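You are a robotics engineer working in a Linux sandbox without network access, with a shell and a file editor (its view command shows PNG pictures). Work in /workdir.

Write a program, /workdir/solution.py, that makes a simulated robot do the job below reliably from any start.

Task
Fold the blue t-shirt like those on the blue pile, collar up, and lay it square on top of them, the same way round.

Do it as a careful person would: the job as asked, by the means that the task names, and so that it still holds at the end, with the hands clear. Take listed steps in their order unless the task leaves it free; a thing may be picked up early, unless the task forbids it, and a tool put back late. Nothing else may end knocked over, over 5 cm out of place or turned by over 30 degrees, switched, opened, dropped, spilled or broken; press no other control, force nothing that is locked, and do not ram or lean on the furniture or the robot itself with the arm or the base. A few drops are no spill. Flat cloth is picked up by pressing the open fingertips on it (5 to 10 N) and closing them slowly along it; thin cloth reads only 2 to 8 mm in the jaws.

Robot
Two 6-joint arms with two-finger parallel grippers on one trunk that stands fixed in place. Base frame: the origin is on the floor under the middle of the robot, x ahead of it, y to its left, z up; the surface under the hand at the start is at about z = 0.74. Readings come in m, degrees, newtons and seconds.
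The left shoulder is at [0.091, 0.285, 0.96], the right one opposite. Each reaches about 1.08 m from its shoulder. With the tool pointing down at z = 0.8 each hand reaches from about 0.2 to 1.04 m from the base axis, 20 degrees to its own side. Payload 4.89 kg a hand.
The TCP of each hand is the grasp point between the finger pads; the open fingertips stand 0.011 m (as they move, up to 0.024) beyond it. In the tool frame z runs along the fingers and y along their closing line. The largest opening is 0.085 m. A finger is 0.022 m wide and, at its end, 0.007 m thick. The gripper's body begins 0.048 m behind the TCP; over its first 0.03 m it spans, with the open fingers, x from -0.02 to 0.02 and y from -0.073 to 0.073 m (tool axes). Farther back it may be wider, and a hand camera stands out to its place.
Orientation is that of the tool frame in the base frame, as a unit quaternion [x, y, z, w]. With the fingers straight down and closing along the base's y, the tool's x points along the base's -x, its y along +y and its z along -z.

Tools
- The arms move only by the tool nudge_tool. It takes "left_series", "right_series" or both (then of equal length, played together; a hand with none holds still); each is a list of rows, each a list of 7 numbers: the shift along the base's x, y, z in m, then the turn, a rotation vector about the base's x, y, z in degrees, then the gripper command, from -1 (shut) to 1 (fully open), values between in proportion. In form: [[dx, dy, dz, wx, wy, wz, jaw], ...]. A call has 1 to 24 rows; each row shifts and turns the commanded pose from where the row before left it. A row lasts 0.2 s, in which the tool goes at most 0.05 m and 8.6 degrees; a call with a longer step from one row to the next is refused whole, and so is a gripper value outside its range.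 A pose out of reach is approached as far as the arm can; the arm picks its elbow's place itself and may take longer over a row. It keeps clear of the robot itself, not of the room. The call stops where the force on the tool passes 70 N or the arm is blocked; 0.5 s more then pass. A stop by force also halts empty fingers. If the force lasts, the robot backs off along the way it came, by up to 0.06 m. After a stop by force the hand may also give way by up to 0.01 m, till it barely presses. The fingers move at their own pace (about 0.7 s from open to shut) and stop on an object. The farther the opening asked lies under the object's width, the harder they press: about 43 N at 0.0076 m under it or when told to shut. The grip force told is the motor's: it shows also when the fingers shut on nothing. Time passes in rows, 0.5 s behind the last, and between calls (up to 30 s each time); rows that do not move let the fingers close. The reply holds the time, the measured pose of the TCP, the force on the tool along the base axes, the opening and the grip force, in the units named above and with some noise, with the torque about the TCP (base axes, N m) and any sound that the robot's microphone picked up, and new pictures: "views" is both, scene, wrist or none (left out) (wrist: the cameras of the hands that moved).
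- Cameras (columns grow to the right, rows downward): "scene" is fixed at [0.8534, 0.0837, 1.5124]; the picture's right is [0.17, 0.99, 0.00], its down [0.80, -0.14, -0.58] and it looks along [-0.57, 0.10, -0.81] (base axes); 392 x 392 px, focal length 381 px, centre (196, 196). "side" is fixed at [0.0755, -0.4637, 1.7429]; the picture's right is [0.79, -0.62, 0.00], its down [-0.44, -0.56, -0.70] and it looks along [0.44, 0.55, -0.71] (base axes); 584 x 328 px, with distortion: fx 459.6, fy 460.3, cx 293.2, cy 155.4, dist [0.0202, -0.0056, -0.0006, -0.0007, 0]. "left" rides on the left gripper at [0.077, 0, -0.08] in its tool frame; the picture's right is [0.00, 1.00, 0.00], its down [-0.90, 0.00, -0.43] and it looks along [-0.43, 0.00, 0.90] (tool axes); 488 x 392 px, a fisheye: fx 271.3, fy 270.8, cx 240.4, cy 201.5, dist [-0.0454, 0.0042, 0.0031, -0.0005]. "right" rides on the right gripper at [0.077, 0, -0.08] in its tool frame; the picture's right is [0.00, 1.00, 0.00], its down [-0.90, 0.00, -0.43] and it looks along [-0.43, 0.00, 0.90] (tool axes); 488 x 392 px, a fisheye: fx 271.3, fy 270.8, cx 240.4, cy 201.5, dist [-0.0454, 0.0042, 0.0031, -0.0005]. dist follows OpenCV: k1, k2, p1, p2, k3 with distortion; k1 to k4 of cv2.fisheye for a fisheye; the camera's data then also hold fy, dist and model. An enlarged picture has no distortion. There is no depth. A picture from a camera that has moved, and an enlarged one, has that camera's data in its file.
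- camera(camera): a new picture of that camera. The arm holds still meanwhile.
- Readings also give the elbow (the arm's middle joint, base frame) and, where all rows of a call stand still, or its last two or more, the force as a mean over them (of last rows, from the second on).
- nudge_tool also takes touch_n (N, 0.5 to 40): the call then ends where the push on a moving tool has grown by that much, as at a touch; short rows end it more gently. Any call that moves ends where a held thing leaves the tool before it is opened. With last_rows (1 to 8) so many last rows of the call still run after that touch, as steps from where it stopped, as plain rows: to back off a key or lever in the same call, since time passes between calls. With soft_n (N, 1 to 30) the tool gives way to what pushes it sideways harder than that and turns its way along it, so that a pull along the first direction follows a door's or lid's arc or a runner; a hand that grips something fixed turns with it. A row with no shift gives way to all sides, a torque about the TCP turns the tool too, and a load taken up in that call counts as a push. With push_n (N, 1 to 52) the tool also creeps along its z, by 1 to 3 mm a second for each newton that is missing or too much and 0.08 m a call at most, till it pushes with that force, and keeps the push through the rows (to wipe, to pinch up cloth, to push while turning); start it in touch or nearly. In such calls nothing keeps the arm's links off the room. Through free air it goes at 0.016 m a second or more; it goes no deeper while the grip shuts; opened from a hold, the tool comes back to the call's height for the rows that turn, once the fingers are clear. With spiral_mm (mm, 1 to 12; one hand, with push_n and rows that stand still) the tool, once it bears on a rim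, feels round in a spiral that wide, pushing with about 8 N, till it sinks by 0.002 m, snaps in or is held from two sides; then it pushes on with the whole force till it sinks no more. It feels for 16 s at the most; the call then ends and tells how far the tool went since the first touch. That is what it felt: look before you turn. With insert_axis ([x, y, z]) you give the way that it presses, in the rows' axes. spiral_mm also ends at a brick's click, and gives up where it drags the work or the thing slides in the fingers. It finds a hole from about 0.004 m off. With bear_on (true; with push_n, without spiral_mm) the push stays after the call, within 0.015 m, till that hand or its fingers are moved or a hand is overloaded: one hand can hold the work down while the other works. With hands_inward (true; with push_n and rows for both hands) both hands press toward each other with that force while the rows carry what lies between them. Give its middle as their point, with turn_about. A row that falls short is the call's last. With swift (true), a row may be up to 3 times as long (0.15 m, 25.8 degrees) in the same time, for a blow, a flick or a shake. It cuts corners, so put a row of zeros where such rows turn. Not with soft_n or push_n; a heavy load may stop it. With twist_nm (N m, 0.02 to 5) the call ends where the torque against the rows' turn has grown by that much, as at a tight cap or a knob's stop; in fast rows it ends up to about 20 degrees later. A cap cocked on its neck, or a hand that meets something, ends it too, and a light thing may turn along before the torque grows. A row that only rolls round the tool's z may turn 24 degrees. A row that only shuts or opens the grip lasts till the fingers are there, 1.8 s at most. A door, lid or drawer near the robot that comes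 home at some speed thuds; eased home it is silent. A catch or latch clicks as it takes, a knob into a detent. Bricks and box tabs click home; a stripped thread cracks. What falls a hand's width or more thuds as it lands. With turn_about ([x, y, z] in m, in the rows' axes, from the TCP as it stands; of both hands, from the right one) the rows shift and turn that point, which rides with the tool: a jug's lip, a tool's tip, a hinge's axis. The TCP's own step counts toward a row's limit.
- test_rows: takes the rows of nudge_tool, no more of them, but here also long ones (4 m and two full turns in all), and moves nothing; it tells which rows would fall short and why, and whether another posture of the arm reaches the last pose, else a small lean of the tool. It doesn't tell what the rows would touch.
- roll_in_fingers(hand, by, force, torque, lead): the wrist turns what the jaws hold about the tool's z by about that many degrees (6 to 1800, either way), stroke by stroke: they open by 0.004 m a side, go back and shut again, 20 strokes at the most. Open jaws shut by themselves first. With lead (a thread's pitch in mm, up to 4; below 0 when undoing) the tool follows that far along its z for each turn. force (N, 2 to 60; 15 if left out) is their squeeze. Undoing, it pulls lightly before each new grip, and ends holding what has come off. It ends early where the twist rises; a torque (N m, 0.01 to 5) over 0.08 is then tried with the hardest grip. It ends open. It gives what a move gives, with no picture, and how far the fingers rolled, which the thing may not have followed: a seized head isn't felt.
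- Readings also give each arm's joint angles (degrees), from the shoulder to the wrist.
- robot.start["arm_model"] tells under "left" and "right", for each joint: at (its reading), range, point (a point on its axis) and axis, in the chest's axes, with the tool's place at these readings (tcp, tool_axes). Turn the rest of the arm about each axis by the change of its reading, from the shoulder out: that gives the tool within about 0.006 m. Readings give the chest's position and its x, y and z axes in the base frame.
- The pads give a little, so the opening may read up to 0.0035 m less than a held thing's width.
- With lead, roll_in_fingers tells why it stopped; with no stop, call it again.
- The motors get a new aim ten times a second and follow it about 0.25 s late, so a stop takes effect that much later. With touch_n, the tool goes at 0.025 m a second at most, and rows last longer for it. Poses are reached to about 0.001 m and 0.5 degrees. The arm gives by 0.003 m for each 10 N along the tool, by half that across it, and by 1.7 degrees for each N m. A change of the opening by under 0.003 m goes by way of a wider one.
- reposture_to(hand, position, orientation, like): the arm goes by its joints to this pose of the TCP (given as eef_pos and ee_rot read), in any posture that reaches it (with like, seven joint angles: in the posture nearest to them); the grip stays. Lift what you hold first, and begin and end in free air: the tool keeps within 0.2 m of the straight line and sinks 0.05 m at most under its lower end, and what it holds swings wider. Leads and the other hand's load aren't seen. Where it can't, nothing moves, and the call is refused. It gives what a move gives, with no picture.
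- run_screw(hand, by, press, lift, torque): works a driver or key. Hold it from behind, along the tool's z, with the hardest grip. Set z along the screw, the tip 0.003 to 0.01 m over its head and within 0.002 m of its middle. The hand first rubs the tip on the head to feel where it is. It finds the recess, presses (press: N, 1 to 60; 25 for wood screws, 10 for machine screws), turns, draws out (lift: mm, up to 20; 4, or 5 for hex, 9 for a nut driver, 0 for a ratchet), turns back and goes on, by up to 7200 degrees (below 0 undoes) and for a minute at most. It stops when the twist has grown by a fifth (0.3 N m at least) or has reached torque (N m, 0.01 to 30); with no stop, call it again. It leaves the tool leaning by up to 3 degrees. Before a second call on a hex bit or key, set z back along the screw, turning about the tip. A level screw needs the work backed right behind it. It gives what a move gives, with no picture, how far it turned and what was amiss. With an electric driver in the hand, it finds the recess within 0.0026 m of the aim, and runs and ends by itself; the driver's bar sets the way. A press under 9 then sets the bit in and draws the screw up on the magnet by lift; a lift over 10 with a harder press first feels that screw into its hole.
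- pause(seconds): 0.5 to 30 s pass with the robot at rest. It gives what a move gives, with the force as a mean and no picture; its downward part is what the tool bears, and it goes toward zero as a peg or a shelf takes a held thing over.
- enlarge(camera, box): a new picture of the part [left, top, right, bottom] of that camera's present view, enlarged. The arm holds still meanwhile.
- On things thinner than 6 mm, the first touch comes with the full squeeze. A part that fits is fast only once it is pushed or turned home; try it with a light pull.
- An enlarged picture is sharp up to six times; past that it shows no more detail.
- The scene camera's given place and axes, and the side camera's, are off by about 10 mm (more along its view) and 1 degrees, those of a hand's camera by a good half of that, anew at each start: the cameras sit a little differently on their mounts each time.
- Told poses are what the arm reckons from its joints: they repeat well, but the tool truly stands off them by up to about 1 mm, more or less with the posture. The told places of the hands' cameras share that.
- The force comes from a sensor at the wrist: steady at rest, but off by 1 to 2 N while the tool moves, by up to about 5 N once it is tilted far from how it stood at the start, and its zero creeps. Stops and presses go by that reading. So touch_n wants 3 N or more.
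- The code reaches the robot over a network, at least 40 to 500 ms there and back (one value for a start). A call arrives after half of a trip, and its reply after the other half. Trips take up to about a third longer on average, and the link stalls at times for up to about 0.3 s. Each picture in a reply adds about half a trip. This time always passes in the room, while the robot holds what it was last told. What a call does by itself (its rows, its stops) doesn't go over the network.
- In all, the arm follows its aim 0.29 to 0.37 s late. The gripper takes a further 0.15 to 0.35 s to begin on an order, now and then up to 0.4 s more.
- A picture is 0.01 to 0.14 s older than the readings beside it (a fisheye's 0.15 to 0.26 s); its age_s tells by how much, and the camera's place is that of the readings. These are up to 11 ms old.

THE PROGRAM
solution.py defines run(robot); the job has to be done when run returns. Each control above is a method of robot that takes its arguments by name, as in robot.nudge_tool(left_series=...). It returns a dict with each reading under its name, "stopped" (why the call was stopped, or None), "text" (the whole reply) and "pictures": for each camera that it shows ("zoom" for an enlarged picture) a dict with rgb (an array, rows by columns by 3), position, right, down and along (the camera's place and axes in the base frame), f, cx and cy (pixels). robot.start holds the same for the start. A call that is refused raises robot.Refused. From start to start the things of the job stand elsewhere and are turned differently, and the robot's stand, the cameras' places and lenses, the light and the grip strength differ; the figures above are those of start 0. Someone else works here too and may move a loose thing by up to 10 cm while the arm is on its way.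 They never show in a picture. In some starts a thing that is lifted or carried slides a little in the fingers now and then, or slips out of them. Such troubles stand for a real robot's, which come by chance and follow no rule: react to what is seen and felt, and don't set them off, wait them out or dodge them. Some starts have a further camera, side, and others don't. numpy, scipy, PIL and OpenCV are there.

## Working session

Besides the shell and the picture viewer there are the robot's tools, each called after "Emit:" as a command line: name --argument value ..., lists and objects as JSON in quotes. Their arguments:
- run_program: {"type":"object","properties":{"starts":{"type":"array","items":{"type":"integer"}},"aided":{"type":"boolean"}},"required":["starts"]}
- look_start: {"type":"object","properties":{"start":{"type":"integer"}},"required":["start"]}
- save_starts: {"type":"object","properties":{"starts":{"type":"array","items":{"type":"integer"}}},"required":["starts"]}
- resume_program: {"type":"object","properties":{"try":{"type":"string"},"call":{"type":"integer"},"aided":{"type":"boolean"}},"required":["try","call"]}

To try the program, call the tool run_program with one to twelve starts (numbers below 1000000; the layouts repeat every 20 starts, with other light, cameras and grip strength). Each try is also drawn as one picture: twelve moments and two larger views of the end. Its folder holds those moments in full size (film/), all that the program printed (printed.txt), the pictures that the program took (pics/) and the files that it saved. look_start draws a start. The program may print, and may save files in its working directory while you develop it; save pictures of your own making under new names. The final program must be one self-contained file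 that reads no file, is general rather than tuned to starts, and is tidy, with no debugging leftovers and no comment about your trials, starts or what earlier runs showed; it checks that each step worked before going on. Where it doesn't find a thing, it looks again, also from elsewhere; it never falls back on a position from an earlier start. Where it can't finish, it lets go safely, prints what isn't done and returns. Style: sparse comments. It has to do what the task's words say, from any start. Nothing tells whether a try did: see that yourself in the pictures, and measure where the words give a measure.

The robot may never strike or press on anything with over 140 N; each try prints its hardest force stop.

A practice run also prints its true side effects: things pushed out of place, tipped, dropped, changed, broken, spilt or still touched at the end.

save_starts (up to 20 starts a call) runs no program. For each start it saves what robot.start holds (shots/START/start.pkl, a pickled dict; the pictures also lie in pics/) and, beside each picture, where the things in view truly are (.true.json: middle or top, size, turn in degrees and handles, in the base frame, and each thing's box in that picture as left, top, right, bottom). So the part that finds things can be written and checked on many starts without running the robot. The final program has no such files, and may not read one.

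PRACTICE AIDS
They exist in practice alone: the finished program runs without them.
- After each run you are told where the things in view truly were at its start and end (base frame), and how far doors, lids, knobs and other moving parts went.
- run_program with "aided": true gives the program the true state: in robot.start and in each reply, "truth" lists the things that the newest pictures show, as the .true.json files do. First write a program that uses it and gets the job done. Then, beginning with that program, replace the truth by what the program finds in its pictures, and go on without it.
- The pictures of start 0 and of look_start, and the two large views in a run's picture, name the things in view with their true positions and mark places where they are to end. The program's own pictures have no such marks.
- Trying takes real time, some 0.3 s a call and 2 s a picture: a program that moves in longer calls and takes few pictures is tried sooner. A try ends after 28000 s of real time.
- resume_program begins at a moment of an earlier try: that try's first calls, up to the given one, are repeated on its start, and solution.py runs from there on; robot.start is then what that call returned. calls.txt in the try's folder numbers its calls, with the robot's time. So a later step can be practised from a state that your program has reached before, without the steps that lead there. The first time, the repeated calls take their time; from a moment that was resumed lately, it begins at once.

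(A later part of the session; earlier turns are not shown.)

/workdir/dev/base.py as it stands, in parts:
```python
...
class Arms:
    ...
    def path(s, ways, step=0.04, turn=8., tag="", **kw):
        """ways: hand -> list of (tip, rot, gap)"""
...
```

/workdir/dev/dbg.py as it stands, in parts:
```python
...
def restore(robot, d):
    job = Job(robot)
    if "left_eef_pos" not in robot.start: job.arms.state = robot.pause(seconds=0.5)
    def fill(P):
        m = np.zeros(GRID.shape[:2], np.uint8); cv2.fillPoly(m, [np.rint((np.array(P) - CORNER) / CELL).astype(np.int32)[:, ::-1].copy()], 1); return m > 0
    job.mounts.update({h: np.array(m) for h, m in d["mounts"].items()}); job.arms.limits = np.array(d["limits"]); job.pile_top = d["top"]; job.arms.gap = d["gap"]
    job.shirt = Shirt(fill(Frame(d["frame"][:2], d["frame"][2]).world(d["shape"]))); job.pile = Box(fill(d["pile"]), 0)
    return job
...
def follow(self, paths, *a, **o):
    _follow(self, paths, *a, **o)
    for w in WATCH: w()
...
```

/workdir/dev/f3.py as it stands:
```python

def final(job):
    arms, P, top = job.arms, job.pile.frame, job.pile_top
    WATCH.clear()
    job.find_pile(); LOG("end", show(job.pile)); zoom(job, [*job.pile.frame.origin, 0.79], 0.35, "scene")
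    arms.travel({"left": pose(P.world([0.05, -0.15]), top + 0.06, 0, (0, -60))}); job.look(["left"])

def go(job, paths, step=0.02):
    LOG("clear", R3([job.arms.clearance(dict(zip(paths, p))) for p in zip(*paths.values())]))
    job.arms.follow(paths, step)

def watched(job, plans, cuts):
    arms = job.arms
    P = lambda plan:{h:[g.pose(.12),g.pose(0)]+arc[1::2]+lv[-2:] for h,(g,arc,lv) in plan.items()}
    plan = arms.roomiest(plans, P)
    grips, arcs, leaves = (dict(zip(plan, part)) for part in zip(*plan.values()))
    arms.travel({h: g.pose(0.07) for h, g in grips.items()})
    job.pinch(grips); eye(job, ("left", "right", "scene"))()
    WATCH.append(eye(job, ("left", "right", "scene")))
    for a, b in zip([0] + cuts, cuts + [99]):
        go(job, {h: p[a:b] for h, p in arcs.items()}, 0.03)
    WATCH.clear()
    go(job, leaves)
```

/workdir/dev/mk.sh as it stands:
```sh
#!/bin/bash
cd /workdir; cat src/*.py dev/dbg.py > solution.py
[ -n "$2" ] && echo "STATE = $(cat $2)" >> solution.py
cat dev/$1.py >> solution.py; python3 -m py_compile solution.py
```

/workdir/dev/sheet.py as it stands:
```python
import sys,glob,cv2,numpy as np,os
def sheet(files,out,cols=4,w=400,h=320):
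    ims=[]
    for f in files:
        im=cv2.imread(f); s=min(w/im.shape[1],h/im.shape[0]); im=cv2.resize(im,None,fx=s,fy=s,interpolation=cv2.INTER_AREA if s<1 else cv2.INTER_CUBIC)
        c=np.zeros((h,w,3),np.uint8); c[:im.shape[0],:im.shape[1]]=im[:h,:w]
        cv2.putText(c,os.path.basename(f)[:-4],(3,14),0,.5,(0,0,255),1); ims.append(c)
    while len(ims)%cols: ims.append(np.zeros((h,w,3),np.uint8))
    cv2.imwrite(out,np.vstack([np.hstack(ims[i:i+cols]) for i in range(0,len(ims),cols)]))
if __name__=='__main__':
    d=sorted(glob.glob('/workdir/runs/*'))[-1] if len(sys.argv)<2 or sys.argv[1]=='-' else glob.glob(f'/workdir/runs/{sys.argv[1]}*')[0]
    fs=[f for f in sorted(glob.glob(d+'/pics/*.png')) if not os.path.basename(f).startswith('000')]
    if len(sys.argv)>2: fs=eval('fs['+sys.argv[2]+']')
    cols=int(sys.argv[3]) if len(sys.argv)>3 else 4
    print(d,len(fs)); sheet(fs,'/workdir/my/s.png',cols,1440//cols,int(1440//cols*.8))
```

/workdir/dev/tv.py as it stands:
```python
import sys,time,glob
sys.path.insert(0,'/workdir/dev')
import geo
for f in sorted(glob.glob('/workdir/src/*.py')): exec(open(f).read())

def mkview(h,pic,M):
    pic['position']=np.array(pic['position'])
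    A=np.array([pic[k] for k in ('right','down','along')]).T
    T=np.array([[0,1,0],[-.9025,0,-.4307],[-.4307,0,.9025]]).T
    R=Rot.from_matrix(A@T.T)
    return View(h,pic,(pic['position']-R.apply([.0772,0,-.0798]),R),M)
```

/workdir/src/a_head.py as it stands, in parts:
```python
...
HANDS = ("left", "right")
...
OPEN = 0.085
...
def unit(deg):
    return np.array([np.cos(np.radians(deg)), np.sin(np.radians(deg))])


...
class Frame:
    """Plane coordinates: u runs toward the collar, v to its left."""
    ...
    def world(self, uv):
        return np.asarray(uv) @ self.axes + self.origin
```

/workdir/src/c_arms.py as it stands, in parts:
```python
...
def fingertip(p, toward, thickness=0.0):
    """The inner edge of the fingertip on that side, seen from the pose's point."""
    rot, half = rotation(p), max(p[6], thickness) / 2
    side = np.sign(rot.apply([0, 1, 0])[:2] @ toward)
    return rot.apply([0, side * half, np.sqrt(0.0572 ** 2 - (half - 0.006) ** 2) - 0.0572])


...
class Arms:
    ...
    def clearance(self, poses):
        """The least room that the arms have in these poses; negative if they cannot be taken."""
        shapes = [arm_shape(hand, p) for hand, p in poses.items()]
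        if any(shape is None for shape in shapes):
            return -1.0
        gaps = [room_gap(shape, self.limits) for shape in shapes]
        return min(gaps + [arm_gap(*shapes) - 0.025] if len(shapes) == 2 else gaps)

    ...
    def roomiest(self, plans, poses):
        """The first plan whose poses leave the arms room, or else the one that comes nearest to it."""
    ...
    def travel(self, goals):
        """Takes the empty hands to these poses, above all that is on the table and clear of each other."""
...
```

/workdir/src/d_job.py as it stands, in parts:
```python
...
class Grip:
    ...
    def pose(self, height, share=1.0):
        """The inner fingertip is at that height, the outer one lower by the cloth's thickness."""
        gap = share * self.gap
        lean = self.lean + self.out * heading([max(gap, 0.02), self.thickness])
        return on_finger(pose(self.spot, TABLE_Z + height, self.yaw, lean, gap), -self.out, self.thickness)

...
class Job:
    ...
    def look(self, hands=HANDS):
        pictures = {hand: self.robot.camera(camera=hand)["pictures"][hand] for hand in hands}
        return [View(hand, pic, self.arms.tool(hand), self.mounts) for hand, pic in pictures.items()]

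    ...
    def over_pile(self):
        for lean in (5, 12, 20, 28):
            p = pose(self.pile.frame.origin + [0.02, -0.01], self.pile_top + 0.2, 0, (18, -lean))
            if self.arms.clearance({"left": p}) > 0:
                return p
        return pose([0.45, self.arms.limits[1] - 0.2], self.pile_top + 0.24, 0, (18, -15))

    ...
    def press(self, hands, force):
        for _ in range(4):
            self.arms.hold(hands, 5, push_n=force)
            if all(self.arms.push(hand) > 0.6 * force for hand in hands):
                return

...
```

View /workdir/my/s.png

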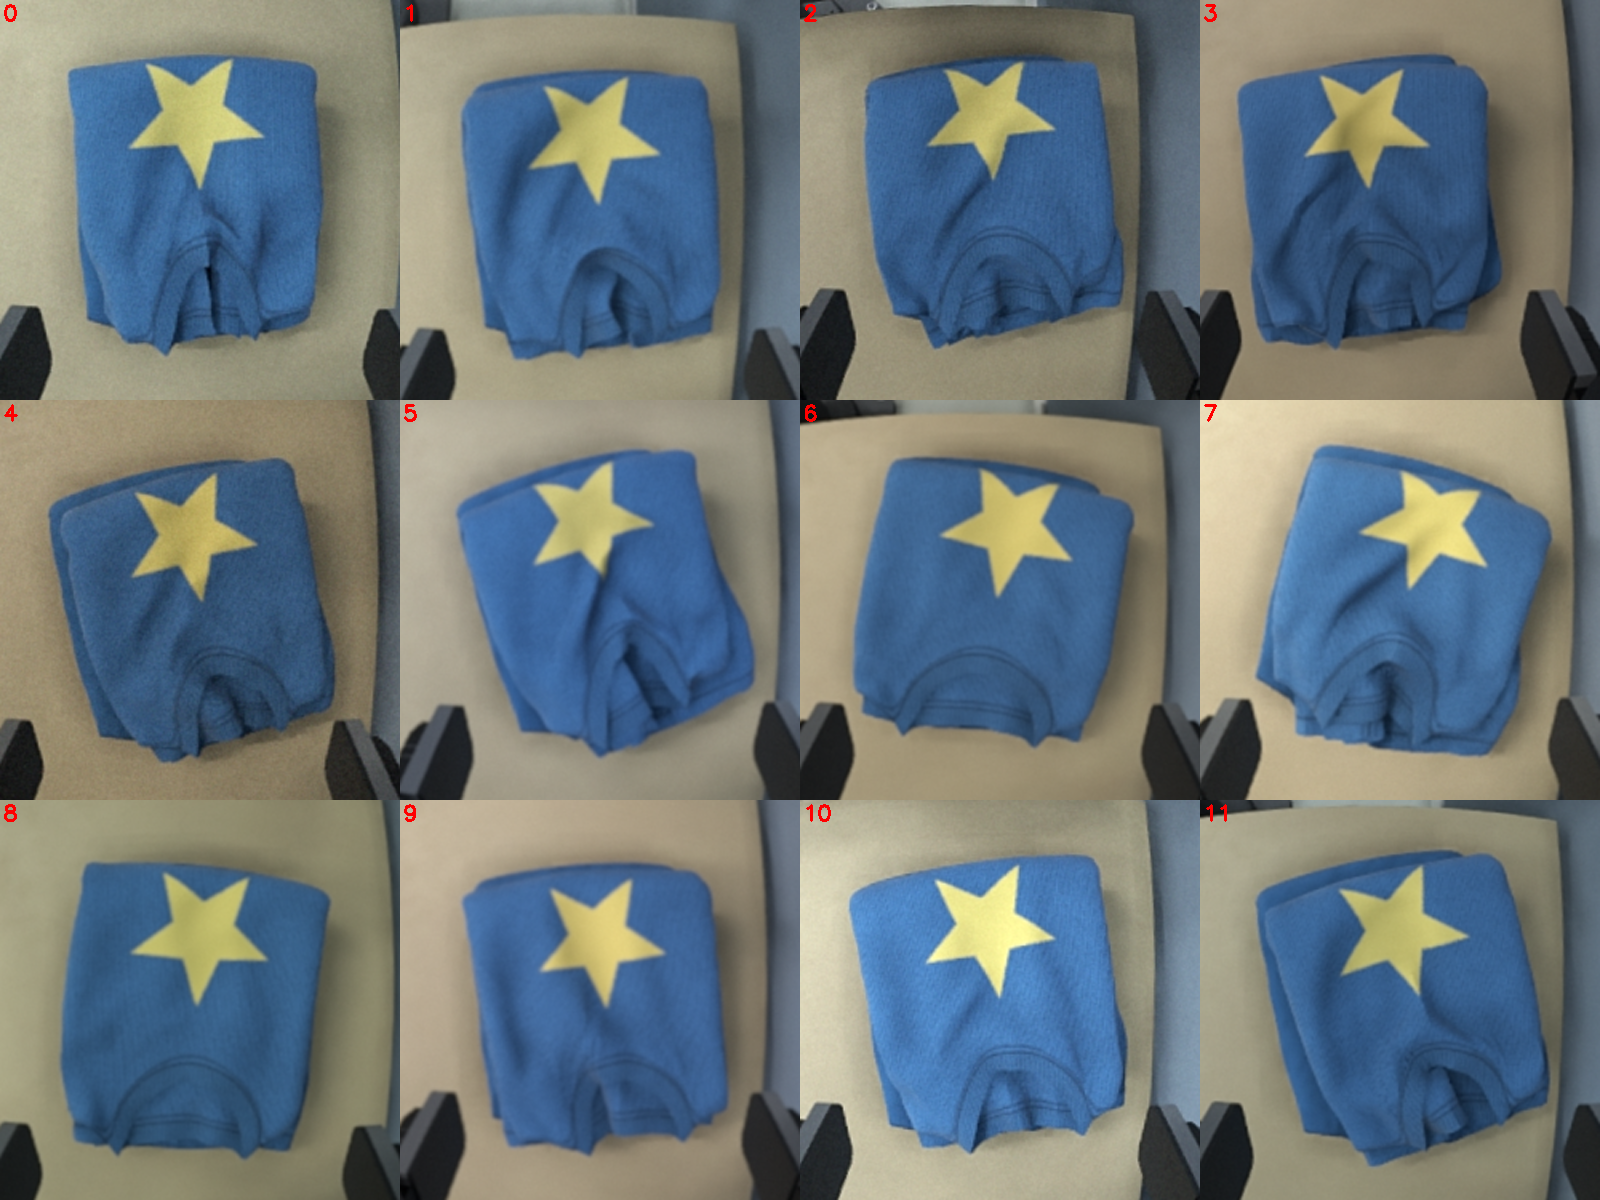

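View /workdir/my/s2.png

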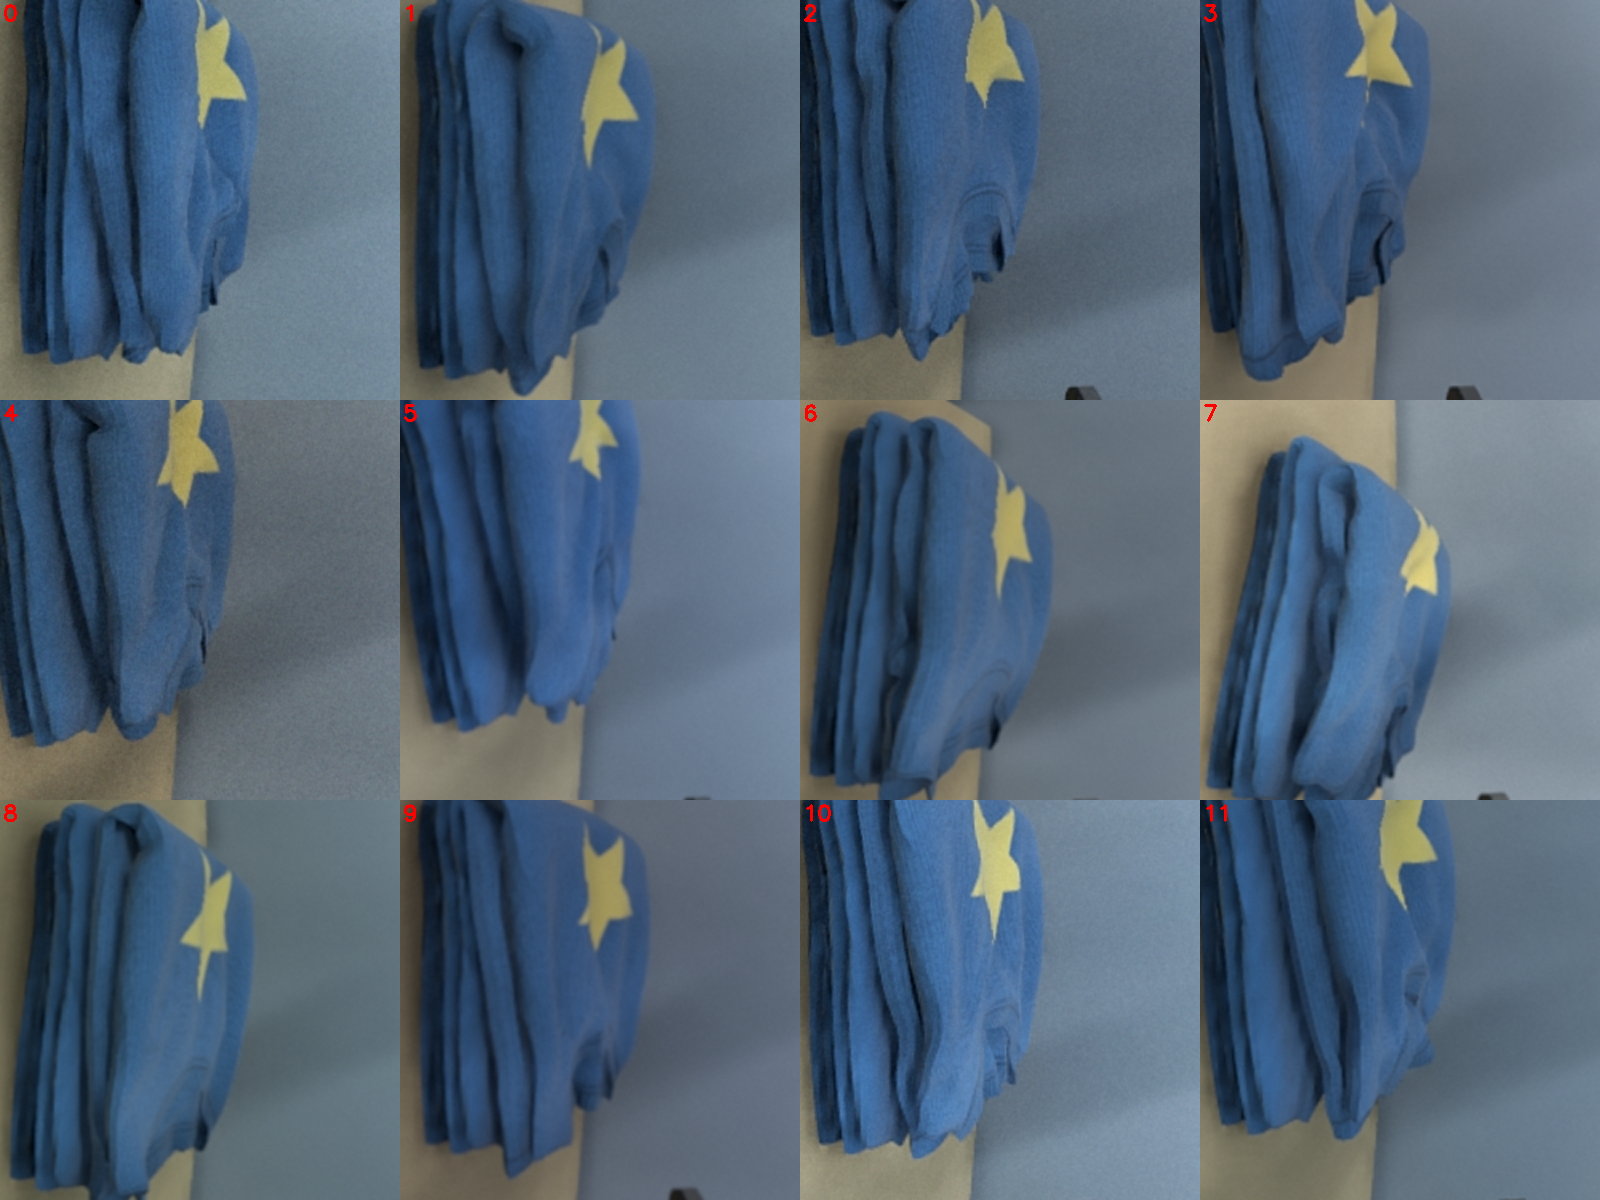

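```bash
cd /workdir; for n in 8 6 9 10 2 3 7 4 1 0 5 11; do echo == $n; sed -n '/DUMP s4/,$p' runs/024_start$n/log.txt | grep -E '^\[' | sed "s/'//g; s/, /,/g" | tail -n +3 | head -n -2 | cut -d' ' -f2- | cut -c1-200; done
```

```text
== 8
n2 l:[0.529,0.078,0.748][-157,-3,7] F[-0.1,0.9] g58.5/0 r:[0.517,-0.074,0.749][148,-4,-6] F[-0.7,0.4] g58.5/0 
n5P l:[0.529,0.078,0.742][-156,-3,7] F[-0.3,2.2] g58.8/0 r:[0.518,-0.073,0.74][148,-4,-6] F[-2.0,4.0] g58.5/1 
n5P l:[0.529,0.077,0.74][-156,-3,7] F[0.4,6.2] g58.8/1 r:[0.518,-0.073,0.74][148,-4,-6] F[-1.3,7.5] g58.8/2 
n7P l:[0.539,0.056,0.746][-157,-9,19] F[1.2,3.9] g7.1/23 r:[0.53,-0.054,0.747][147,-11,-18] F[-0.1,3.7] g7.5/13 
n21 l:[0.7,0.049,0.98][-95,5,62] F[0.7,0.6] g6.8/22 r:[0.689,-0.073,0.98][86,-4,-62] F[0.4,2.0] g7.1/12 
n24 l:[0.464,0.328,0.982][-33,10,-7] F[-8.6,1.6] g7.1/24 r:[0.453,0.199,0.981][23,20,-43] F[9.7,1.2] g7.1/13 
n7 l:[0.35,0.463,0.982][-33,10,-7] F[-11.0,1.1] g7.5/24 r:[0.338,0.329,0.981][23,20,-43] F[12.2,1.6] g7.1/13 
n12 l:[0.509,0.451,0.806][-33,10,-8] F[-11.6,2.2] g7.5/24 r:[0.497,0.315,0.807][23,20,-43] F[12.6,1.4] g7.1/12 
n10 l:[0.54,0.503,0.856][-33,10,-17] F[-0.6,1.6] g34.7/0 r:[0.508,0.286,0.869][23,20,-43] F[2.0,2.3] g35.7/0 
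== 6
n2 l:[0.532,0.117,0.747][-156,-3,7] F[-0.1,0.8] g61.2/0 r:[0.523,-0.041,0.748][148,-4,-6] F[-0.2,0.1] g59.2/0 
n5P l:[0.533,0.116,0.74][-156,-3,7] F[0.0,2.5] g61.2/1 r:[0.523,-0.04,0.739][148,-4,-6] F[-0.7,4.4] g59.7/1 
n5P l:[0.533,0.116,0.739][-156,-3,7] F[0.4,5.7] g61.5/1 r:[0.523,-0.04,0.739][148,-4,-6] F[-1.3,6.9] g60.0/2 
n7P l:[0.543,0.093,0.747][-156,-9,19] F[0.4,4.7] g7.2/16 r:[0.536,-0.02,0.746][148,-11,-18] F[-1.3,4.1] g7.2/17 
n21 l:[0.702,0.089,0.977][-94,4,62] F[-1.7,0.7] g6.7/14 r:[0.694,-0.037,0.977][86,-4,-62] F[-0.8,-1.2] g6.7/16 
n24 l:[0.43,0.363,0.979][-35,10,-15] F[-6.6,-0.2] g7.2/15 r:[0.415,0.229,0.978][21,20,-43] F[6.7,-1.9] g7.2/16 
n7 l:[0.297,0.495,0.978][-35,10,-15] F[-9.0,-0.1] g7.5/15 r:[0.281,0.357,0.978][21,20,-43] F[9.0,-2.2] g7.2/16 
n12 l:[0.453,0.475,0.806][-35,10,-16] F[-9.4,0.8] g7.5/15 r:[0.436,0.336,0.807][21,20,-43] F[9.4,-2.0] g7.2/16 
n10 l:[0.489,0.526,0.858][-35,10,-24] F[1.0,-0.8] g34.8/0 r:[0.447,0.308,0.869][21,20,-43] F[-0.8,-1.7] g34.8/0 
== 9
n2 l:[0.536,0.098,0.749][-158,-3,7] F[-0.5,0.6] g57.6/0 r:[0.519,-0.062,0.748][146,-4,-6] F[0.3,0.7] g58.4/0 
n5P l:[0.537,0.097,0.741][-158,-3,7] F[-0.4,1.1] g58.0/0 r:[0.519,-0.062,0.743][146,-4,-6] F[0.7,0.7] g58.4/0 
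n5P l:[0.537,0.097,0.739][-158,-3,7] F[-0.1,6.0] g58.0/1 r:[0.52,-0.061,0.739][146,-4,-6] F[-0.6,5.5] g58.8/1 
n7P l:[0.546,0.074,0.746][-159,-8,19] F[-0.1,3.8] g7.6/17 r:[0.532,-0.042,0.746][146,-12,-17] F[-0.3,4.3] g7.6/16 
n21 l:[0.712,0.064,0.986][-96,7,62] F[0.8,-2.7] g7.2/16 r:[0.698,-0.066,0.987][84,-7,-62] F[1.4,1.2] g7.2/14 
n24 l:[0.47,0.34,0.989][-23,10,-16] F[-7.3,0.8] g7.2/17 r:[0.473,0.203,0.988][33,20,-43] F[7.9,0.0] g7.2/15 
n7 l:[0.352,0.474,0.989][-23,10,-15] F[-8.6,0.5] g7.6/17 r:[0.363,0.333,0.987][33,20,-43] F[8.7,-0.3] g7.2/15 
n12 l:[0.517,0.49,0.806][-23,10,-16] F[-8.9,0.9] g7.6/18 r:[0.529,0.345,0.806][33,20,-43] F[9.2,0.3] g7.2/14 
n10 l:[0.54,0.545,0.858][-23,10,-24] F[-0.5,1.2] g35.6/0 r:[0.546,0.319,0.869][33,20,-43] F[1.0,0.3] g34.8/0 
== 10
n2 l:[0.533,0.109,0.747][-158,-2,7] F[-0.8,-0.5] g61.4/0 r:[0.517,-0.049,0.748][146,-4,-6] F[0.4,0.2] g58.2/0 
n5P l:[0.534,0.108,0.739][-158,-2,7] F[-0.4,5.5] g62.1/1 r:[0.517,-0.048,0.741][146,-4,-6] F[0.3,2.0] g58.2/0 
n5P l:[0.534,0.108,0.739][-158,-3,7] F[0.4,8.2] g62.1/2 r:[0.517,-0.048,0.739][146,-4,-6] F[-1.2,8.4] g58.9/3 
n7P l:[0.543,0.086,0.746][-158,-8,19] F[0.1,5.3] g7.0/19 r:[0.531,-0.029,0.746][146,-12,-17] F[-0.5,4.8] g6.7/26 
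n21 l:[0.705,0.073,0.981][-96,7,62] F[-1.1,0.4] g6.7/17 r:[0.691,-0.053,0.98][84,-7,-62] F[3.0,2.0] g6.4/25 
n24 l:[0.404,0.343,0.982][-20,10,-16] F[-7.5,0.9] g7.0/19 r:[0.411,0.21,0.982][36,20,-43] F[8.5,1.5] g6.4/25 
n7 l:[0.258,0.473,0.983][-20,10,-15] F[-8.9,1.9] g7.0/18 r:[0.275,0.338,0.982][36,20,-43] F[9.8,1.3] g6.4/25 
n12 l:[0.416,0.499,0.806][-20,10,-16] F[-11.6,1.3] g7.0/20 r:[0.435,0.358,0.807][36,20,-43] F[12.0,1.2] g6.4/26 
n10 l:[0.435,0.554,0.859][-20,10,-24] F[-0.3,0.7] g35.2/0 r:[0.452,0.331,0.868][36,19,-43] F[0.9,2.0] g35.2/0 
== 2
n2 l:[0.53,0.124,0.747][-157,-3,6] F[-0.6,0.5] g59.2/0 r:[0.517,-0.033,0.748][147,-4,-6] F[0.0,0.6] g56.0/0 
n5P l:[0.53,0.124,0.74][-157,-3,7] F[0.1,2.5] g59.5/0 r:[0.517,-0.033,0.742][147,-4,-6] F[-0.2,2.0] g56.3/1 
n5P l:[0.53,0.124,0.74][-157,-3,6] F[0.5,5.6] g59.5/1 r:[0.518,-0.032,0.74][147,-4,-7] F[-0.5,5.0] g56.3/1 
n7P l:[0.539,0.1,0.746][-157,-8,19] F[-1.7,3.1] g8.0/15 r:[0.529,-0.013,0.746][147,-11,-17] F[-1.4,5.2] g7.0/14 
n21 l:[0.7,0.095,0.987][-95,5,62] F[-1.6,-1.5] g7.0/14 r:[0.69,-0.033,0.986][86,-5,-62] F[-1.2,1.2] g6.7/12 
n24 l:[0.474,0.29,0.987][-21,10,-24] F[-6.5,0.0] g7.7/14 r:[0.476,0.157,0.986][35,20,-43] F[4.6,0.6] g6.7/13 
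n11 l:[0.235,0.493,0.987][-21,10,-23] F[-8.2,0.6] g8.0/16 r:[0.251,0.356,0.987][35,20,-43] F[6.5,0.4] g7.0/13 
n12 l:[0.393,0.516,0.812][-21,10,-24] F[-9.3,1.1] g8.0/15 r:[0.409,0.374,0.812][35,20,-43] F[7.8,0.8] g7.0/13 
n10 l:[0.414,0.57,0.867][-21,10,-33] F[0.7,0.4] g34.9/0 r:[0.427,0.347,0.875][34,20,-43] F[-2.0,1.3] g34.9/0 
== 3
n2 l:[0.535,0.134,0.748][-156,-3,7] F[-0.1,0.5] g59.1/0 r:[0.525,-0.026,0.749][148,-4,-6] F[0.3,0.0] g58.8/0 
n5P l:[0.536,0.134,0.74][-156,-3,7] F[0.5,2.2] g59.1/0 r:[0.525,-0.025,0.74][148,-4,-6] F[0.2,5.8] g58.8/1 
n5P l:[0.536,0.134,0.74][-156,-3,7] F[0.3,6.0] g59.6/1 r:[0.525,-0.025,0.74][148,-4,-6] F[-0.1,5.7] g58.8/1 
n7P l:[0.545,0.111,0.746][-156,-8,18] F[1.3,4.6] g7.6/17 r:[0.537,-0.004,0.746][149,-11,-18] F[0.6,4.5] g7.3/18 
n21 l:[0.707,0.107,0.981][-94,4,62] F[-0.7,2.4] g7.3/16 r:[0.699,-0.021,0.98][86,-4,-62] F[3.7,-3.5] g6.7/18 
n24 l:[0.512,0.406,0.983][-19,10,-16] F[-7.4,-0.1] g7.6/17 r:[0.524,0.27,0.982][37,20,-43] F[8.2,-2.3] g6.7/18 
n4 l:[0.452,0.497,0.983][-19,10,-16] F[-8.7,-0.2] g7.6/17 r:[0.472,0.359,0.981][37,20,-43] F[9.2,-2.1] g7.3/18 
n12 l:[0.609,0.524,0.806][-19,10,-16] F[-9.6,0.5] g7.6/16 r:[0.631,0.383,0.806][37,20,-43] F[10.4,-2.3] g7.3/18 
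n10 l:[0.629,0.581,0.859][-19,10,-24] F[0.3,-1.1] g35.6/0 r:[0.65,0.356,0.869][37,20,-43] F[1.0,-2.5] g34.7/0 
== 7
n2 l:[0.522,0.088,0.747][-147,-4,6] F[0.0,0.0] g59.6/0 r:[0.535,-0.075,0.747][157,-3,-7] F[0.4,0.3] g58.7/0 
n5P l:[0.522,0.087,0.739][-147,-4,6] F[1.2,7.0] g60.1/2 r:[0.535,-0.073,0.74][157,-3,-7] F[-0.3,3.5] g58.7/1 
n5P l:[0.522,0.087,0.739][-147,-4,6] F[0.5,5.4] g60.1/1 r:[0.536,-0.073,0.74][157,-3,-7] F[-0.5,5.3] g58.7/1 
n7P l:[0.536,0.067,0.746][-148,-11,17] F[1.2,3.0] g6.8/22 r:[0.545,-0.052,0.746][157,-8,-19] F[-0.8,5.7] g6.8/21 
n21 l:[0.691,0.085,0.975][-85,-5,62] F[-0.9,-4.1] g6.4/22 r:[0.702,-0.044,0.975][95,5,-62] F[2.6,0.0] g6.4/18 
n24 l:[0.504,0.408,0.978][-43,-10,-7] F[-7.2,0.9] g6.8/22 r:[0.48,0.273,0.977][13,19,-43] F[7.6,0.6] g6.4/17 
n4 l:[0.447,0.505,0.977][-43,-10,-7] F[-8.1,0.7] g6.8/23 r:[0.412,0.369,0.977][14,19,-43] F[9.6,-0.1] g6.4/18 
n12 l:[0.598,0.468,0.806][-42,-10,-8] F[-9.6,2.0] g6.8/23 r:[0.562,0.329,0.808][14,20,-43] F[10.7,0.7] g6.4/18 
n10 l:[0.639,0.515,0.861][-42,-10,-17] F[1.2,1.9] g35.6/0 r:[0.57,0.299,0.868][13,20,-43] F[1.4,0.2] g35.2/0 
== 4
n2 l:[0.526,0.109,0.749][-157,-3,7] F[0.4,0.4] g57.3/0 r:[0.512,-0.044,0.747][147,-4,-6] F[0.3,0.9] g60.2/0 
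n5P l:[0.526,0.108,0.74][-157,-3,7] F[1.2,5.2] g57.6/1 r:[0.512,-0.042,0.739][147,-4,-6] F[-0.5,2.7] g60.5/1 
n5P l:[0.526,0.108,0.74][-157,-3,7] F[0.9,7.1] g57.6/2 r:[0.512,-0.042,0.739][147,-4,-6] F[-0.5,5.5] g60.5/1 
n7P l:[0.536,0.086,0.746][-157,-8,19] F[-0.1,4.4] g7.0/25 r:[0.526,-0.022,0.746][147,-11,-17] F[-0.9,3.8] g6.7/18 
n21 l:[0.693,0.08,0.98][-95,6,62] F[1.4,2.0] g6.7/24 r:[0.684,-0.042,0.979][85,-5,-62] F[-0.1,-0.3] g6.7/17 
n24 l:[0.44,0.352,0.983][-16,10,-16] F[-7.9,0.2] g6.7/24 r:[0.457,0.226,0.982][40,20,-43] F[7.5,-1.4] g6.7/18 
n4 l:[0.362,0.435,0.983][-16,10,-16] F[-8.8,0.0] g7.0/25 r:[0.389,0.306,0.982][40,20,-43] F[8.7,-1.4] g6.7/18 
n12 l:[0.516,0.469,0.808][-16,10,-16] F[-10.9,0.6] g7.0/26 r:[0.544,0.337,0.808][40,20,-43] F[11.4,-0.7] g6.7/18 
n10 l:[0.531,0.529,0.861][-16,10,-24] F[0.5,-0.5] g35.2/0 r:[0.565,0.31,0.871][40,20,-43] F[-0.6,-0.3] g34.9/0 
== 1
n2 l:[0.52,0.193,0.747][-148,-4,6] F[-1.0,0.2] g60.8/0 r:[0.532,0.034,0.747][157,-3,-7] F[-0.9,0.3] g58.4/0 
n5P l:[0.52,0.193,0.739][-148,-4,6] F[0.6,3.5] g61.2/1 r:[0.533,0.035,0.74][157,-3,-7] F[-0.4,3.0] g58.4/0 
n5P l:[0.52,0.193,0.739][-148,-4,6] F[0.4,6.7] g61.2/1 r:[0.533,0.035,0.74][157,-3,-7] F[0.0,8.0] g58.4/1 
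n7P l:[0.534,0.171,0.746][-148,-11,18] F[0.8,5.6] g7.2/13 r:[0.542,0.056,0.746][156,-8,-19] F[-1.7,4.4] g6.8/20 
n21 l:[0.695,0.19,0.98][-86,-5,62] F[-3.0,1.6] g6.8/12 r:[0.705,0.062,0.981][94,5,-62] F[0.9,2.7] g6.4/19 
n24 l:[0.455,0.468,0.983][-25,10,-7] F[-5.4,-0.7] g7.2/13 r:[0.461,0.333,0.981][31,20,-43] F[5.0,1.2] g6.4/20 
n7 l:[0.338,0.602,0.982][-25,10,-7] F[-7.7,-1.4] g7.2/14 r:[0.344,0.464,0.982][31,20,-43] F[6.9,1.0] g6.4/20 
n12 l:[0.498,0.612,0.807][-25,10,-8] F[-8.4,-1.4] g7.6/14 r:[0.504,0.47,0.806][31,20,-43] F[8.4,1.8] g6.4/19 
n10 l:[0.523,0.668,0.857][-25,10,-16] F[0.8,-2.6] g34.8/0 r:[0.521,0.443,0.869][31,20,-43] F[-0.6,2.7] g34.8/0 
== 0
n2 l:[0.526,0.202,0.748][-148,-4,6] F[-0.9,0.0] g58.5/0 r:[0.537,0.046,0.748][156,-3,-6] F[-0.5,0.1] g58.9/0 
n5P l:[0.527,0.201,0.74][-148,-4,6] F[-0.3,6.4] g58.9/1 r:[0.537,0.047,0.74][156,-3,-7] F[-1.5,4.3] g59.3/1 
n7P l:[0.54,0.181,0.746][-148,-11,18] F[-0.3,4.8] g5.5/28 r:[0.547,0.069,0.746][156,-8,-19] F[-1.1,4.9] g6.2/22 
n21 l:[0.696,0.197,0.974][-87,-3,62] F[-2.4,-2.2] g5.1/27 r:[0.705,0.073,0.973][94,4,-62] F[1.0,2.2] g5.9/21 
n24 l:[0.458,0.468,0.976][-25,10,0] F[-9.1,-0.3] g5.5/28 r:[0.464,0.335,0.976][31,20,-43] F[7.1,0.5] g6.2/22 
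n4 l:[0.385,0.55,0.976][-25,10,1] F[-10.9,0.1] g5.5/29 r:[0.392,0.413,0.976][31,20,-43] F[8.2,0.8] g6.2/22 
n12 l:[0.543,0.56,0.804][-25,10,0] F[-10.8,0.7] g5.5/28 r:[0.547,0.42,0.805][30,20,-43] F[9.2,1.0] g6.2/21 
n10 l:[0.551,0.583,0.856][-25,10,-8] F[-0.6,-0.6] g34.7/0 r:[0.564,0.393,0.866][31,20,-43] F[-0.6,1.6] g35.5/0 
== 5
n2 l:[0.528,0.153,0.748][-155,-3,6] F[0.5,0.7] g60.4/0 r:[0.521,-0.004,0.748][149,-4,-7] F[0.0,0.2] g56.4/0 
n5P l:[0.529,0.152,0.74][-154,-3,6] F[0.4,2.3] g60.4/1 r:[0.522,-0.003,0.74][150,-4,-7] F[-0.4,6.2] g56.4/1 
n5P l:[0.529,0.151,0.739][-154,-3,6] F[0.8,6.0] g60.4/0 r:[0.522,-0.003,0.74][150,-4,-7] F[-0.7,6.7] g56.9/2 
n7P l:[0.54,0.13,0.747][-155,-9,19] F[1.2,4.8] g6.7/28 r:[0.534,0.017,0.746][149,-11,-18] F[-1.2,4.6] g6.7/22 
n21 l:[0.695,0.128,0.977][-93,3,62] F[1.1,1.6] g6.5/27 r:[0.69,0.002,0.977][88,-3,-62] F[2.2,-1.8] g6.5/22 
n24 l:[0.443,0.369,0.978][-13,-11,-7] F[-8.9,0.3] g6.5/28 r:[0.465,0.241,0.978][43,20,-43] F[7.9,-1.3] g6.5/21 
n7 l:[0.32,0.487,0.979][-13,-11,-7] F[-11.8,0.2] g6.7/28 r:[0.355,0.356,0.979][44,20,-43] F[9.9,-1.6] g6.5/21 
n12 l:[0.469,0.53,0.808][-13,-10,-8] F[-13.9,0.4] g6.7/28 r:[0.506,0.397,0.809][44,20,-43] F[12.4,-1.2] g6.5/22 
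n10 l:[0.48,0.59,0.861][-12,-10,-17] F[-1.0,-0.9] g35.5/0 r:[0.527,0.37,0.87][43,20,-43] F[-0.3,-0.8] g34.8/0 
== 11
n2 l:[0.514,0.105,0.747][-147,-4,6] F[0.0,0.4] g60.3/0 r:[0.527,-0.048,0.749][157,-3,-7] F[-0.4,-0.1] g58.4/0 
n5P l:[0.514,0.104,0.739][-147,-4,6] F[0.3,3.0] g60.3/0 r:[0.527,-0.048,0.74][157,-3,-7] F[-1.2,2.0] g58.8/0 
n5P l:[0.514,0.104,0.738][-147,-4,6] F[0.4,6.0] g60.8/1 r:[0.527,-0.048,0.739][157,-3,-7] F[-1.3,5.4] g58.8/0 
n7P l:[0.528,0.084,0.745][-148,-11,18] F[0.1,4.6] g7.1/22 r:[0.537,-0.026,0.746][157,-8,-19] F[-2.6,3.3] g7.1/19 
n21 l:[0.687,0.102,0.98][-86,-5,62] F[-3.3,1.4] g6.9/21 r:[0.696,-0.019,0.98][95,5,-62] F[-1.9,1.6] g6.9/18 
n24 l:[0.412,0.345,0.984][-15,10,-16] F[-9.4,0.5] g7.1/22 r:[0.434,0.218,0.983][40,20,-43] F[9.1,0.9] g6.9/19 
n7 l:[0.278,0.462,0.984][-15,10,-15] F[-11.7,0.4] g7.1/22 r:[0.307,0.332,0.983][40,20,-43] F[10.9,0.0] g7.1/18 
n12 l:[0.433,0.499,0.809][-15,10,-16] F[-12.2,0.6] g6.9/21 r:[0.461,0.367,0.809][41,20,-43] F[11.4,0.9] g7.1/19 
n10 l:[0.448,0.558,0.861][-15,10,-25] F[0.6,-0.3] g35.1/0 r:[0.483,0.339,0.871][40,19,-42] F[-1.2,1.9] g35.1/0 
```

```bash
cd /workdir; python3 - <<'EOF'
import sys,glob
sys.path.insert(0,'dev')
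from sheet import sheet
fs=[]
for n in (8,6,0,5,11):
    L=sorted(glob.glob(f'runs/024_start{n}/pics/*_left.png')); R=sorted(glob.glob(f'runs/024_start{n}/pics/*_right.png'))
    fs+=[L[-5],R[-3],L[-4],R[-2],L[-3],R[-1]]
sheet(fs,'my/s.png',6,300,240)
EOF
```

```text
(no output)
```

View /workdir/my/s.png

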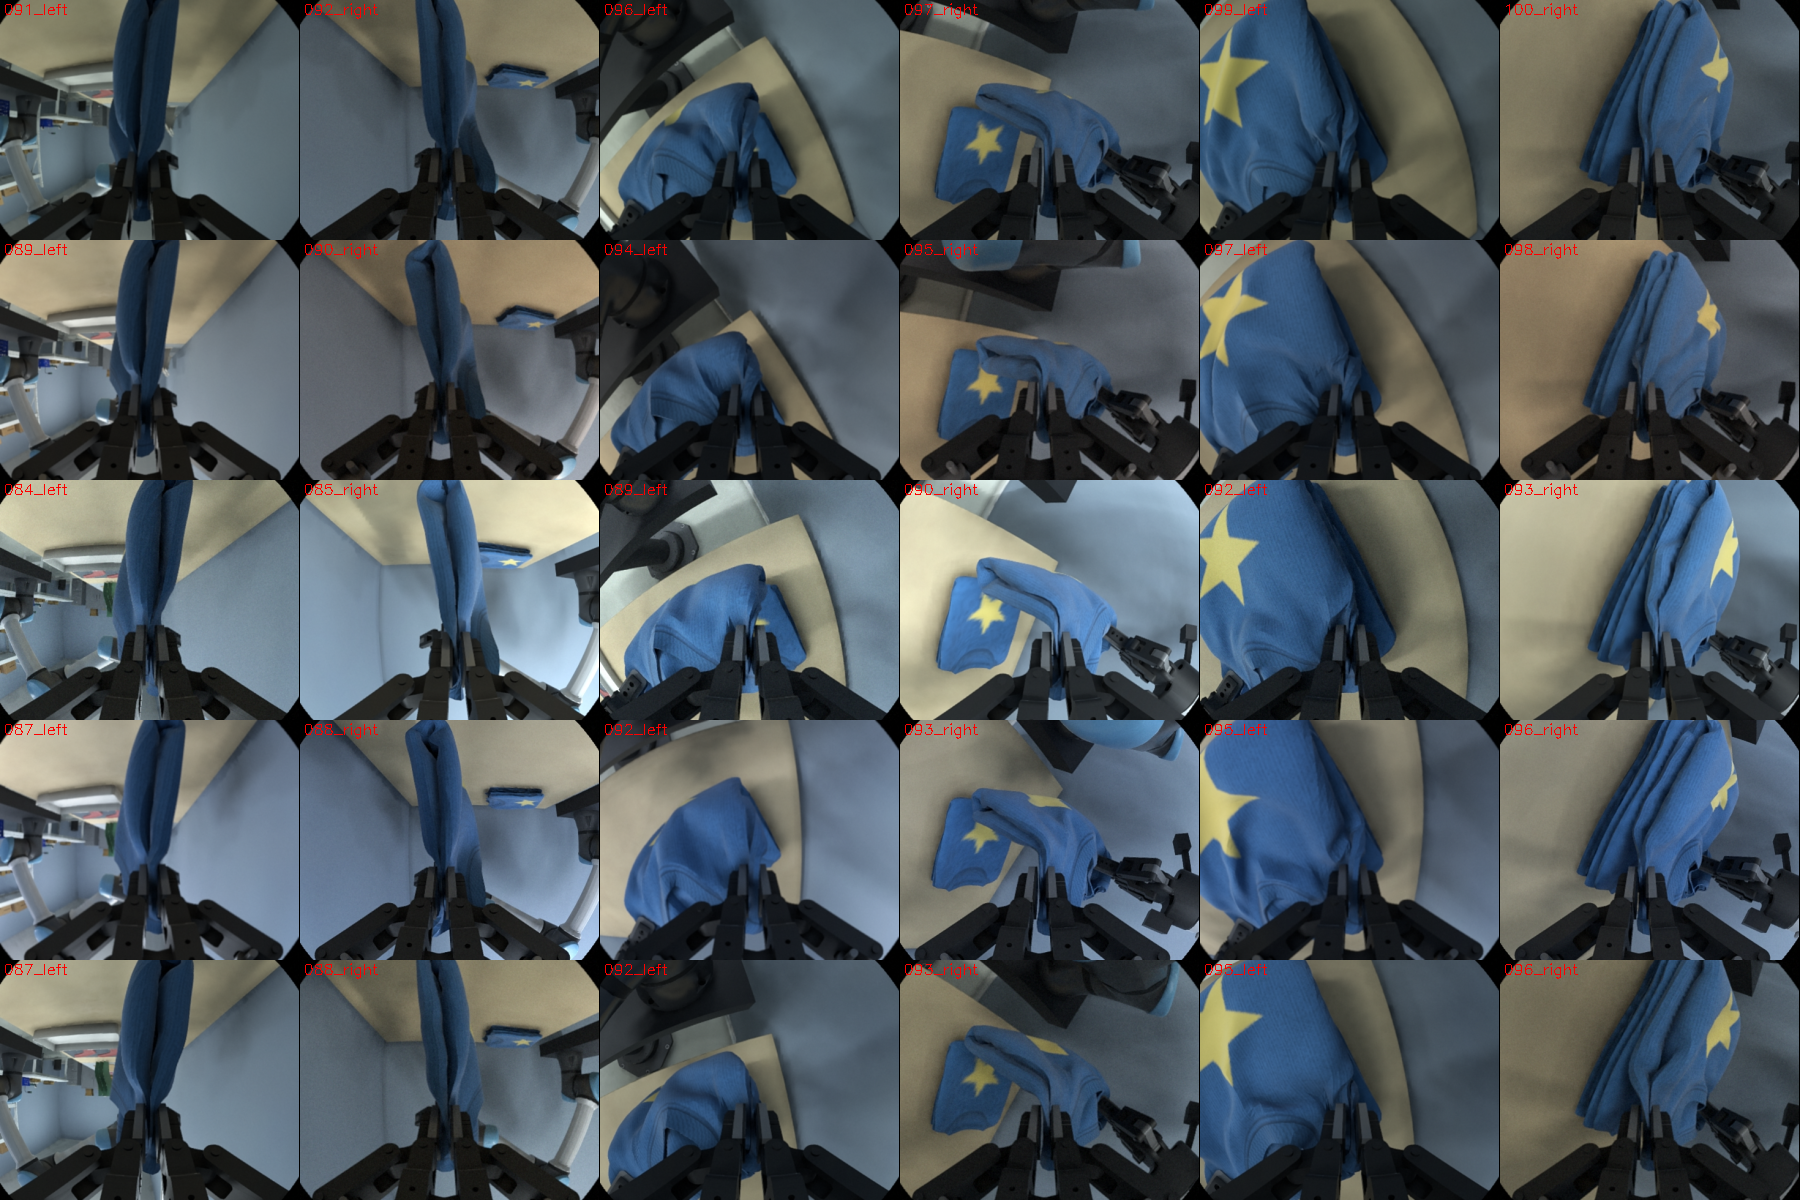

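```bash
cd /workdir; grep -h limits runs/024*/log.txt | sed 's/.*limits/limits/' | cut -c1-60; cat > dev/t9.py <<'EOF'
exec(open('/workdir/dev/tv.py').read())
from lay import L
class R: start={}
for n,l in L.items():
    arms=Arms(R)
    arms.limits=np.array([l['tray'][0]+.48,.59 if l['tray'][1]<-.36 else .64 if l['tray'][1]<-.3 else .71 if n==1 else .69])
    F=Frame(l['pile'],l['pyaw'])
    out=[]
    for u in (0.07,0.02):
        out.append([round(1000*min(arms.clearance({'left':pose(F.world([u,0.005]),z,F.yaw,a*unit(F.yaw))}) for z in (.785,.84))) for a in (-40,-30,-15,0,15,30,40)])
    print(n,*out)
EOF
python3 dev/t9.py
```

```text
limits [0.982 0.686] top 0.78 c[0.494, 0.494] yaw2.2 L0.215 
limits [0.978 0.71 ] top 0.782 c[0.449, 0.547] yaw3.1 L0.215
limits [0.882 0.596] top 0.782 c[0.373, 0.428] yaw7.5 L0.217
limits [0.928 0.59 ] top 0.784 c[0.395, 0.428] yaw12.3 L0.21
limits [0.88  0.594] top 0.788 c[0.348, 0.446] yaw6.9 L0.214
limits [0.982 0.638] top 0.782 c[0.568, 0.452] yaw8.6 L0.216
limits [0.88 0.59] top 0.784 c[0.479, 0.4] yaw12.2 L0.215 W0
limits [0.88  0.636] top 0.784 c[0.439, 0.457] yaw15.3 L0.21
limits [0.93 0.59] top 0.782 c[0.394, 0.42] yaw-7.3 L0.214 W
limits [0.932 0.594] top 0.782 c[0.535, 0.418] yaw-14.7 L0.2
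limits [0.93  0.588] top 0.782 c[0.451, 0.396] yaw-5.2 L0.21
limits [0.93 0.59] top 0.782 c[0.468, 0.42] yaw4.5 L0.215 W0
0 [82, 76, 65, 55, 44, 34, 27] [70, 91, 76, 63, 51, 39, 32]
1 [80, 78, 61, 46, 32, 18, 10] [-1000, 89, 77, 58, 41, 26, 16]
2 [-1000, -1000, 30, 9, -9, -25, -35] [-1000, -1000, -1000, 24, 3, -16, -26]
3 [50, 46, 36, 24, 11, -2, -11] [62, 57, 46, 34, 20, 6, -3]
4 [43, 43, 31, 17, 2, -14, -24] [34, 55, 42, 28, 12, -4, -14]
5 [41, 68, 49, 28, 5, -18, -32] [-1000, -1000, 68, 44, 21, -3, -18]
6 [-1000, -1000, 32, 28, 28, 29, 30] [-1000, -1000, 40, 31, 27, 26, 26]
7 [5, 9, 16, 26, 37, 47, 54] [8, 8, 12, 19, 28, 38, 44]
8 [19, 39, 38, 37, 38, 40, 41] [-1000, 47, 41, 38, 37, 37, 37]
9 [17, 28, 19, 10, 0, -10, -16] [-1000, 40, 28, 17, 6, -4, -11]
10 [-1000, -1000, 31, 14, -2, -17, -27] [-1000, -1000, -1000, 27, 9, -8, -18]
11 [-1000, -1000, 25, 6, -13, -31, -43] [-1000, -1000, 42, 20, 0, -20, -32]
12 [32, 35, 40, 46, 52, 58, 61] [35, 36, 39, 42, 47, 52, 54]
13 [30, 24, 11, -4, -21, -38, -49] [31, 37, 23, 8, -10, -27, -38]
14 [-1000, -1000, 59, 47, 34, 21, 12] [-1000, -1000, -1000, 56, 43, 29, 20]
15 [-1000, -1000, 106, 81, 62, 46, 36] [-1000, -1000, -1000, 99, 74, 55, 44]
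16 [8, 4, -2, -9, -16, -23, -27] [-2, 14, 5, -3, -11, -19, -24]
17 [60, 51, 34, 12, -11, -35, -50] [64, 66, 49, 28, 5, -18, -34]
18 [-1000, 39, 42, 51, 62, 74, 82] [-1000, -1000, 41, 45, 53, 64, 71]
19 [72, 68, 63, 59, 56, 53, 51] [75, 79, 70, 62, 57, 53, 50]
```

```bash
cd /workdir; cat dev/f3.py > dev/f4.py; cat >> dev/f4.py <<'EOF'

def spread(job, u, v, gap, force, lean=None):
    arms, F = job.arms, job.pile.frame
    def at(z, gap, lean):
        p = pose(F.world([u, v]), z, F.yaw, lean * F.axes[0], gap)
        p[:3] -= (fingertip(p, F.axes[1]) + fingertip(p, -F.axes[1])) / 2
        return p
    if lean is None: lean = arms.roomiest((0, -10, 10, -20, -30), lambda a: {"left": [at(job.pile_top + z, OPEN, a) for z in (0, 0.08)]})
    arms.travel({"left": at(job.pile_top + 0.016, gap, lean), "right": Arms.REST["right"]})
    job.press(["left"], force); job.look(["left"])
    z = arms.pose("left")[2] - at(0, gap, lean)[2]
    arms.follow({"left": [at(z, g, lean) for g in (*np.linspace(gap, OPEN, 6)[1:], OPEN)]}, push_n=force); job.look(["left"])
    arms.follow({"left": [at(z + 0.06, OPEN, lean)]}, 0.02)
    arms.travel({"left": job.over_pile()}); job.look(["left"])
EOF
cat dev/f4.py > dev/e18.py; cat >> dev/e18.py <<'EOF'

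def run(robot):
    job = restore(robot, STATE); arms = job.arms; arms.gap = {h: OPEN for h in HANDS}
    job.look(["left"])
    spread(job, 0.075, 0.008, 0.045, 3)
    spread(job, 0.075, 0.008, 0.055, 3)
    spread(job, 0.025, 0.008, 0.055, 3)
    final(job)
EOF
bash dev/mk.sh e18 runs/024_start5/s5.json; tail -8 runs/024_start5/calls.txt;  tail -8 runs/024_start5/log.txt | cut -c1-100
```

```text
75 128.5 s camera
76 128.6 s camera
77 131.3 s nudge_tool
78 135.3 s nudge_tool
79 135.4 s camera
80 135.6 s enlarge
81 138.5 s nudge_tool
82 138.5 s camera
DUMP s5 128.5
clear [0.027, 0.024, 0.02, 0.02, 0.004, 0.004]
[131.3|1825] n10 l:[0.48, 0.59, 0.861][-12, -10, -17] F[-1.0, -0.9] g35.5/0 r:[0.527, 0.37, 0.87][43
[135.3|1828] n17 l:[0.459, 0.448, 0.984][0, 18, -5] F[-0.2, 0.8] g85.2/0 r:[0.45, -0.18, 1.02][0, 0,
   TRUTH {'corners': [[0.333, 0.533, 0.805], [0.375, 0.363, 0.794], [0.567, 0.458, 0.792], [0.514, 0
end c[0.446, 0.472] yaw18.9 L0.237 W0.198 taper0.006 fill0.97 over0.008
[138.5|1835] n11 l:[0.527, 0.326, 0.843][0, 0, -60] F[-3.3, -0.7] g85.2/0 r:[0.45, -0.18, 1.02][0, 0
   TRUTH {'corners': [[0.333, 0.533, 0.805], [0.375, 0.363, 0.794], [0.567, 0.458, 0.792], [0.514, 0
```

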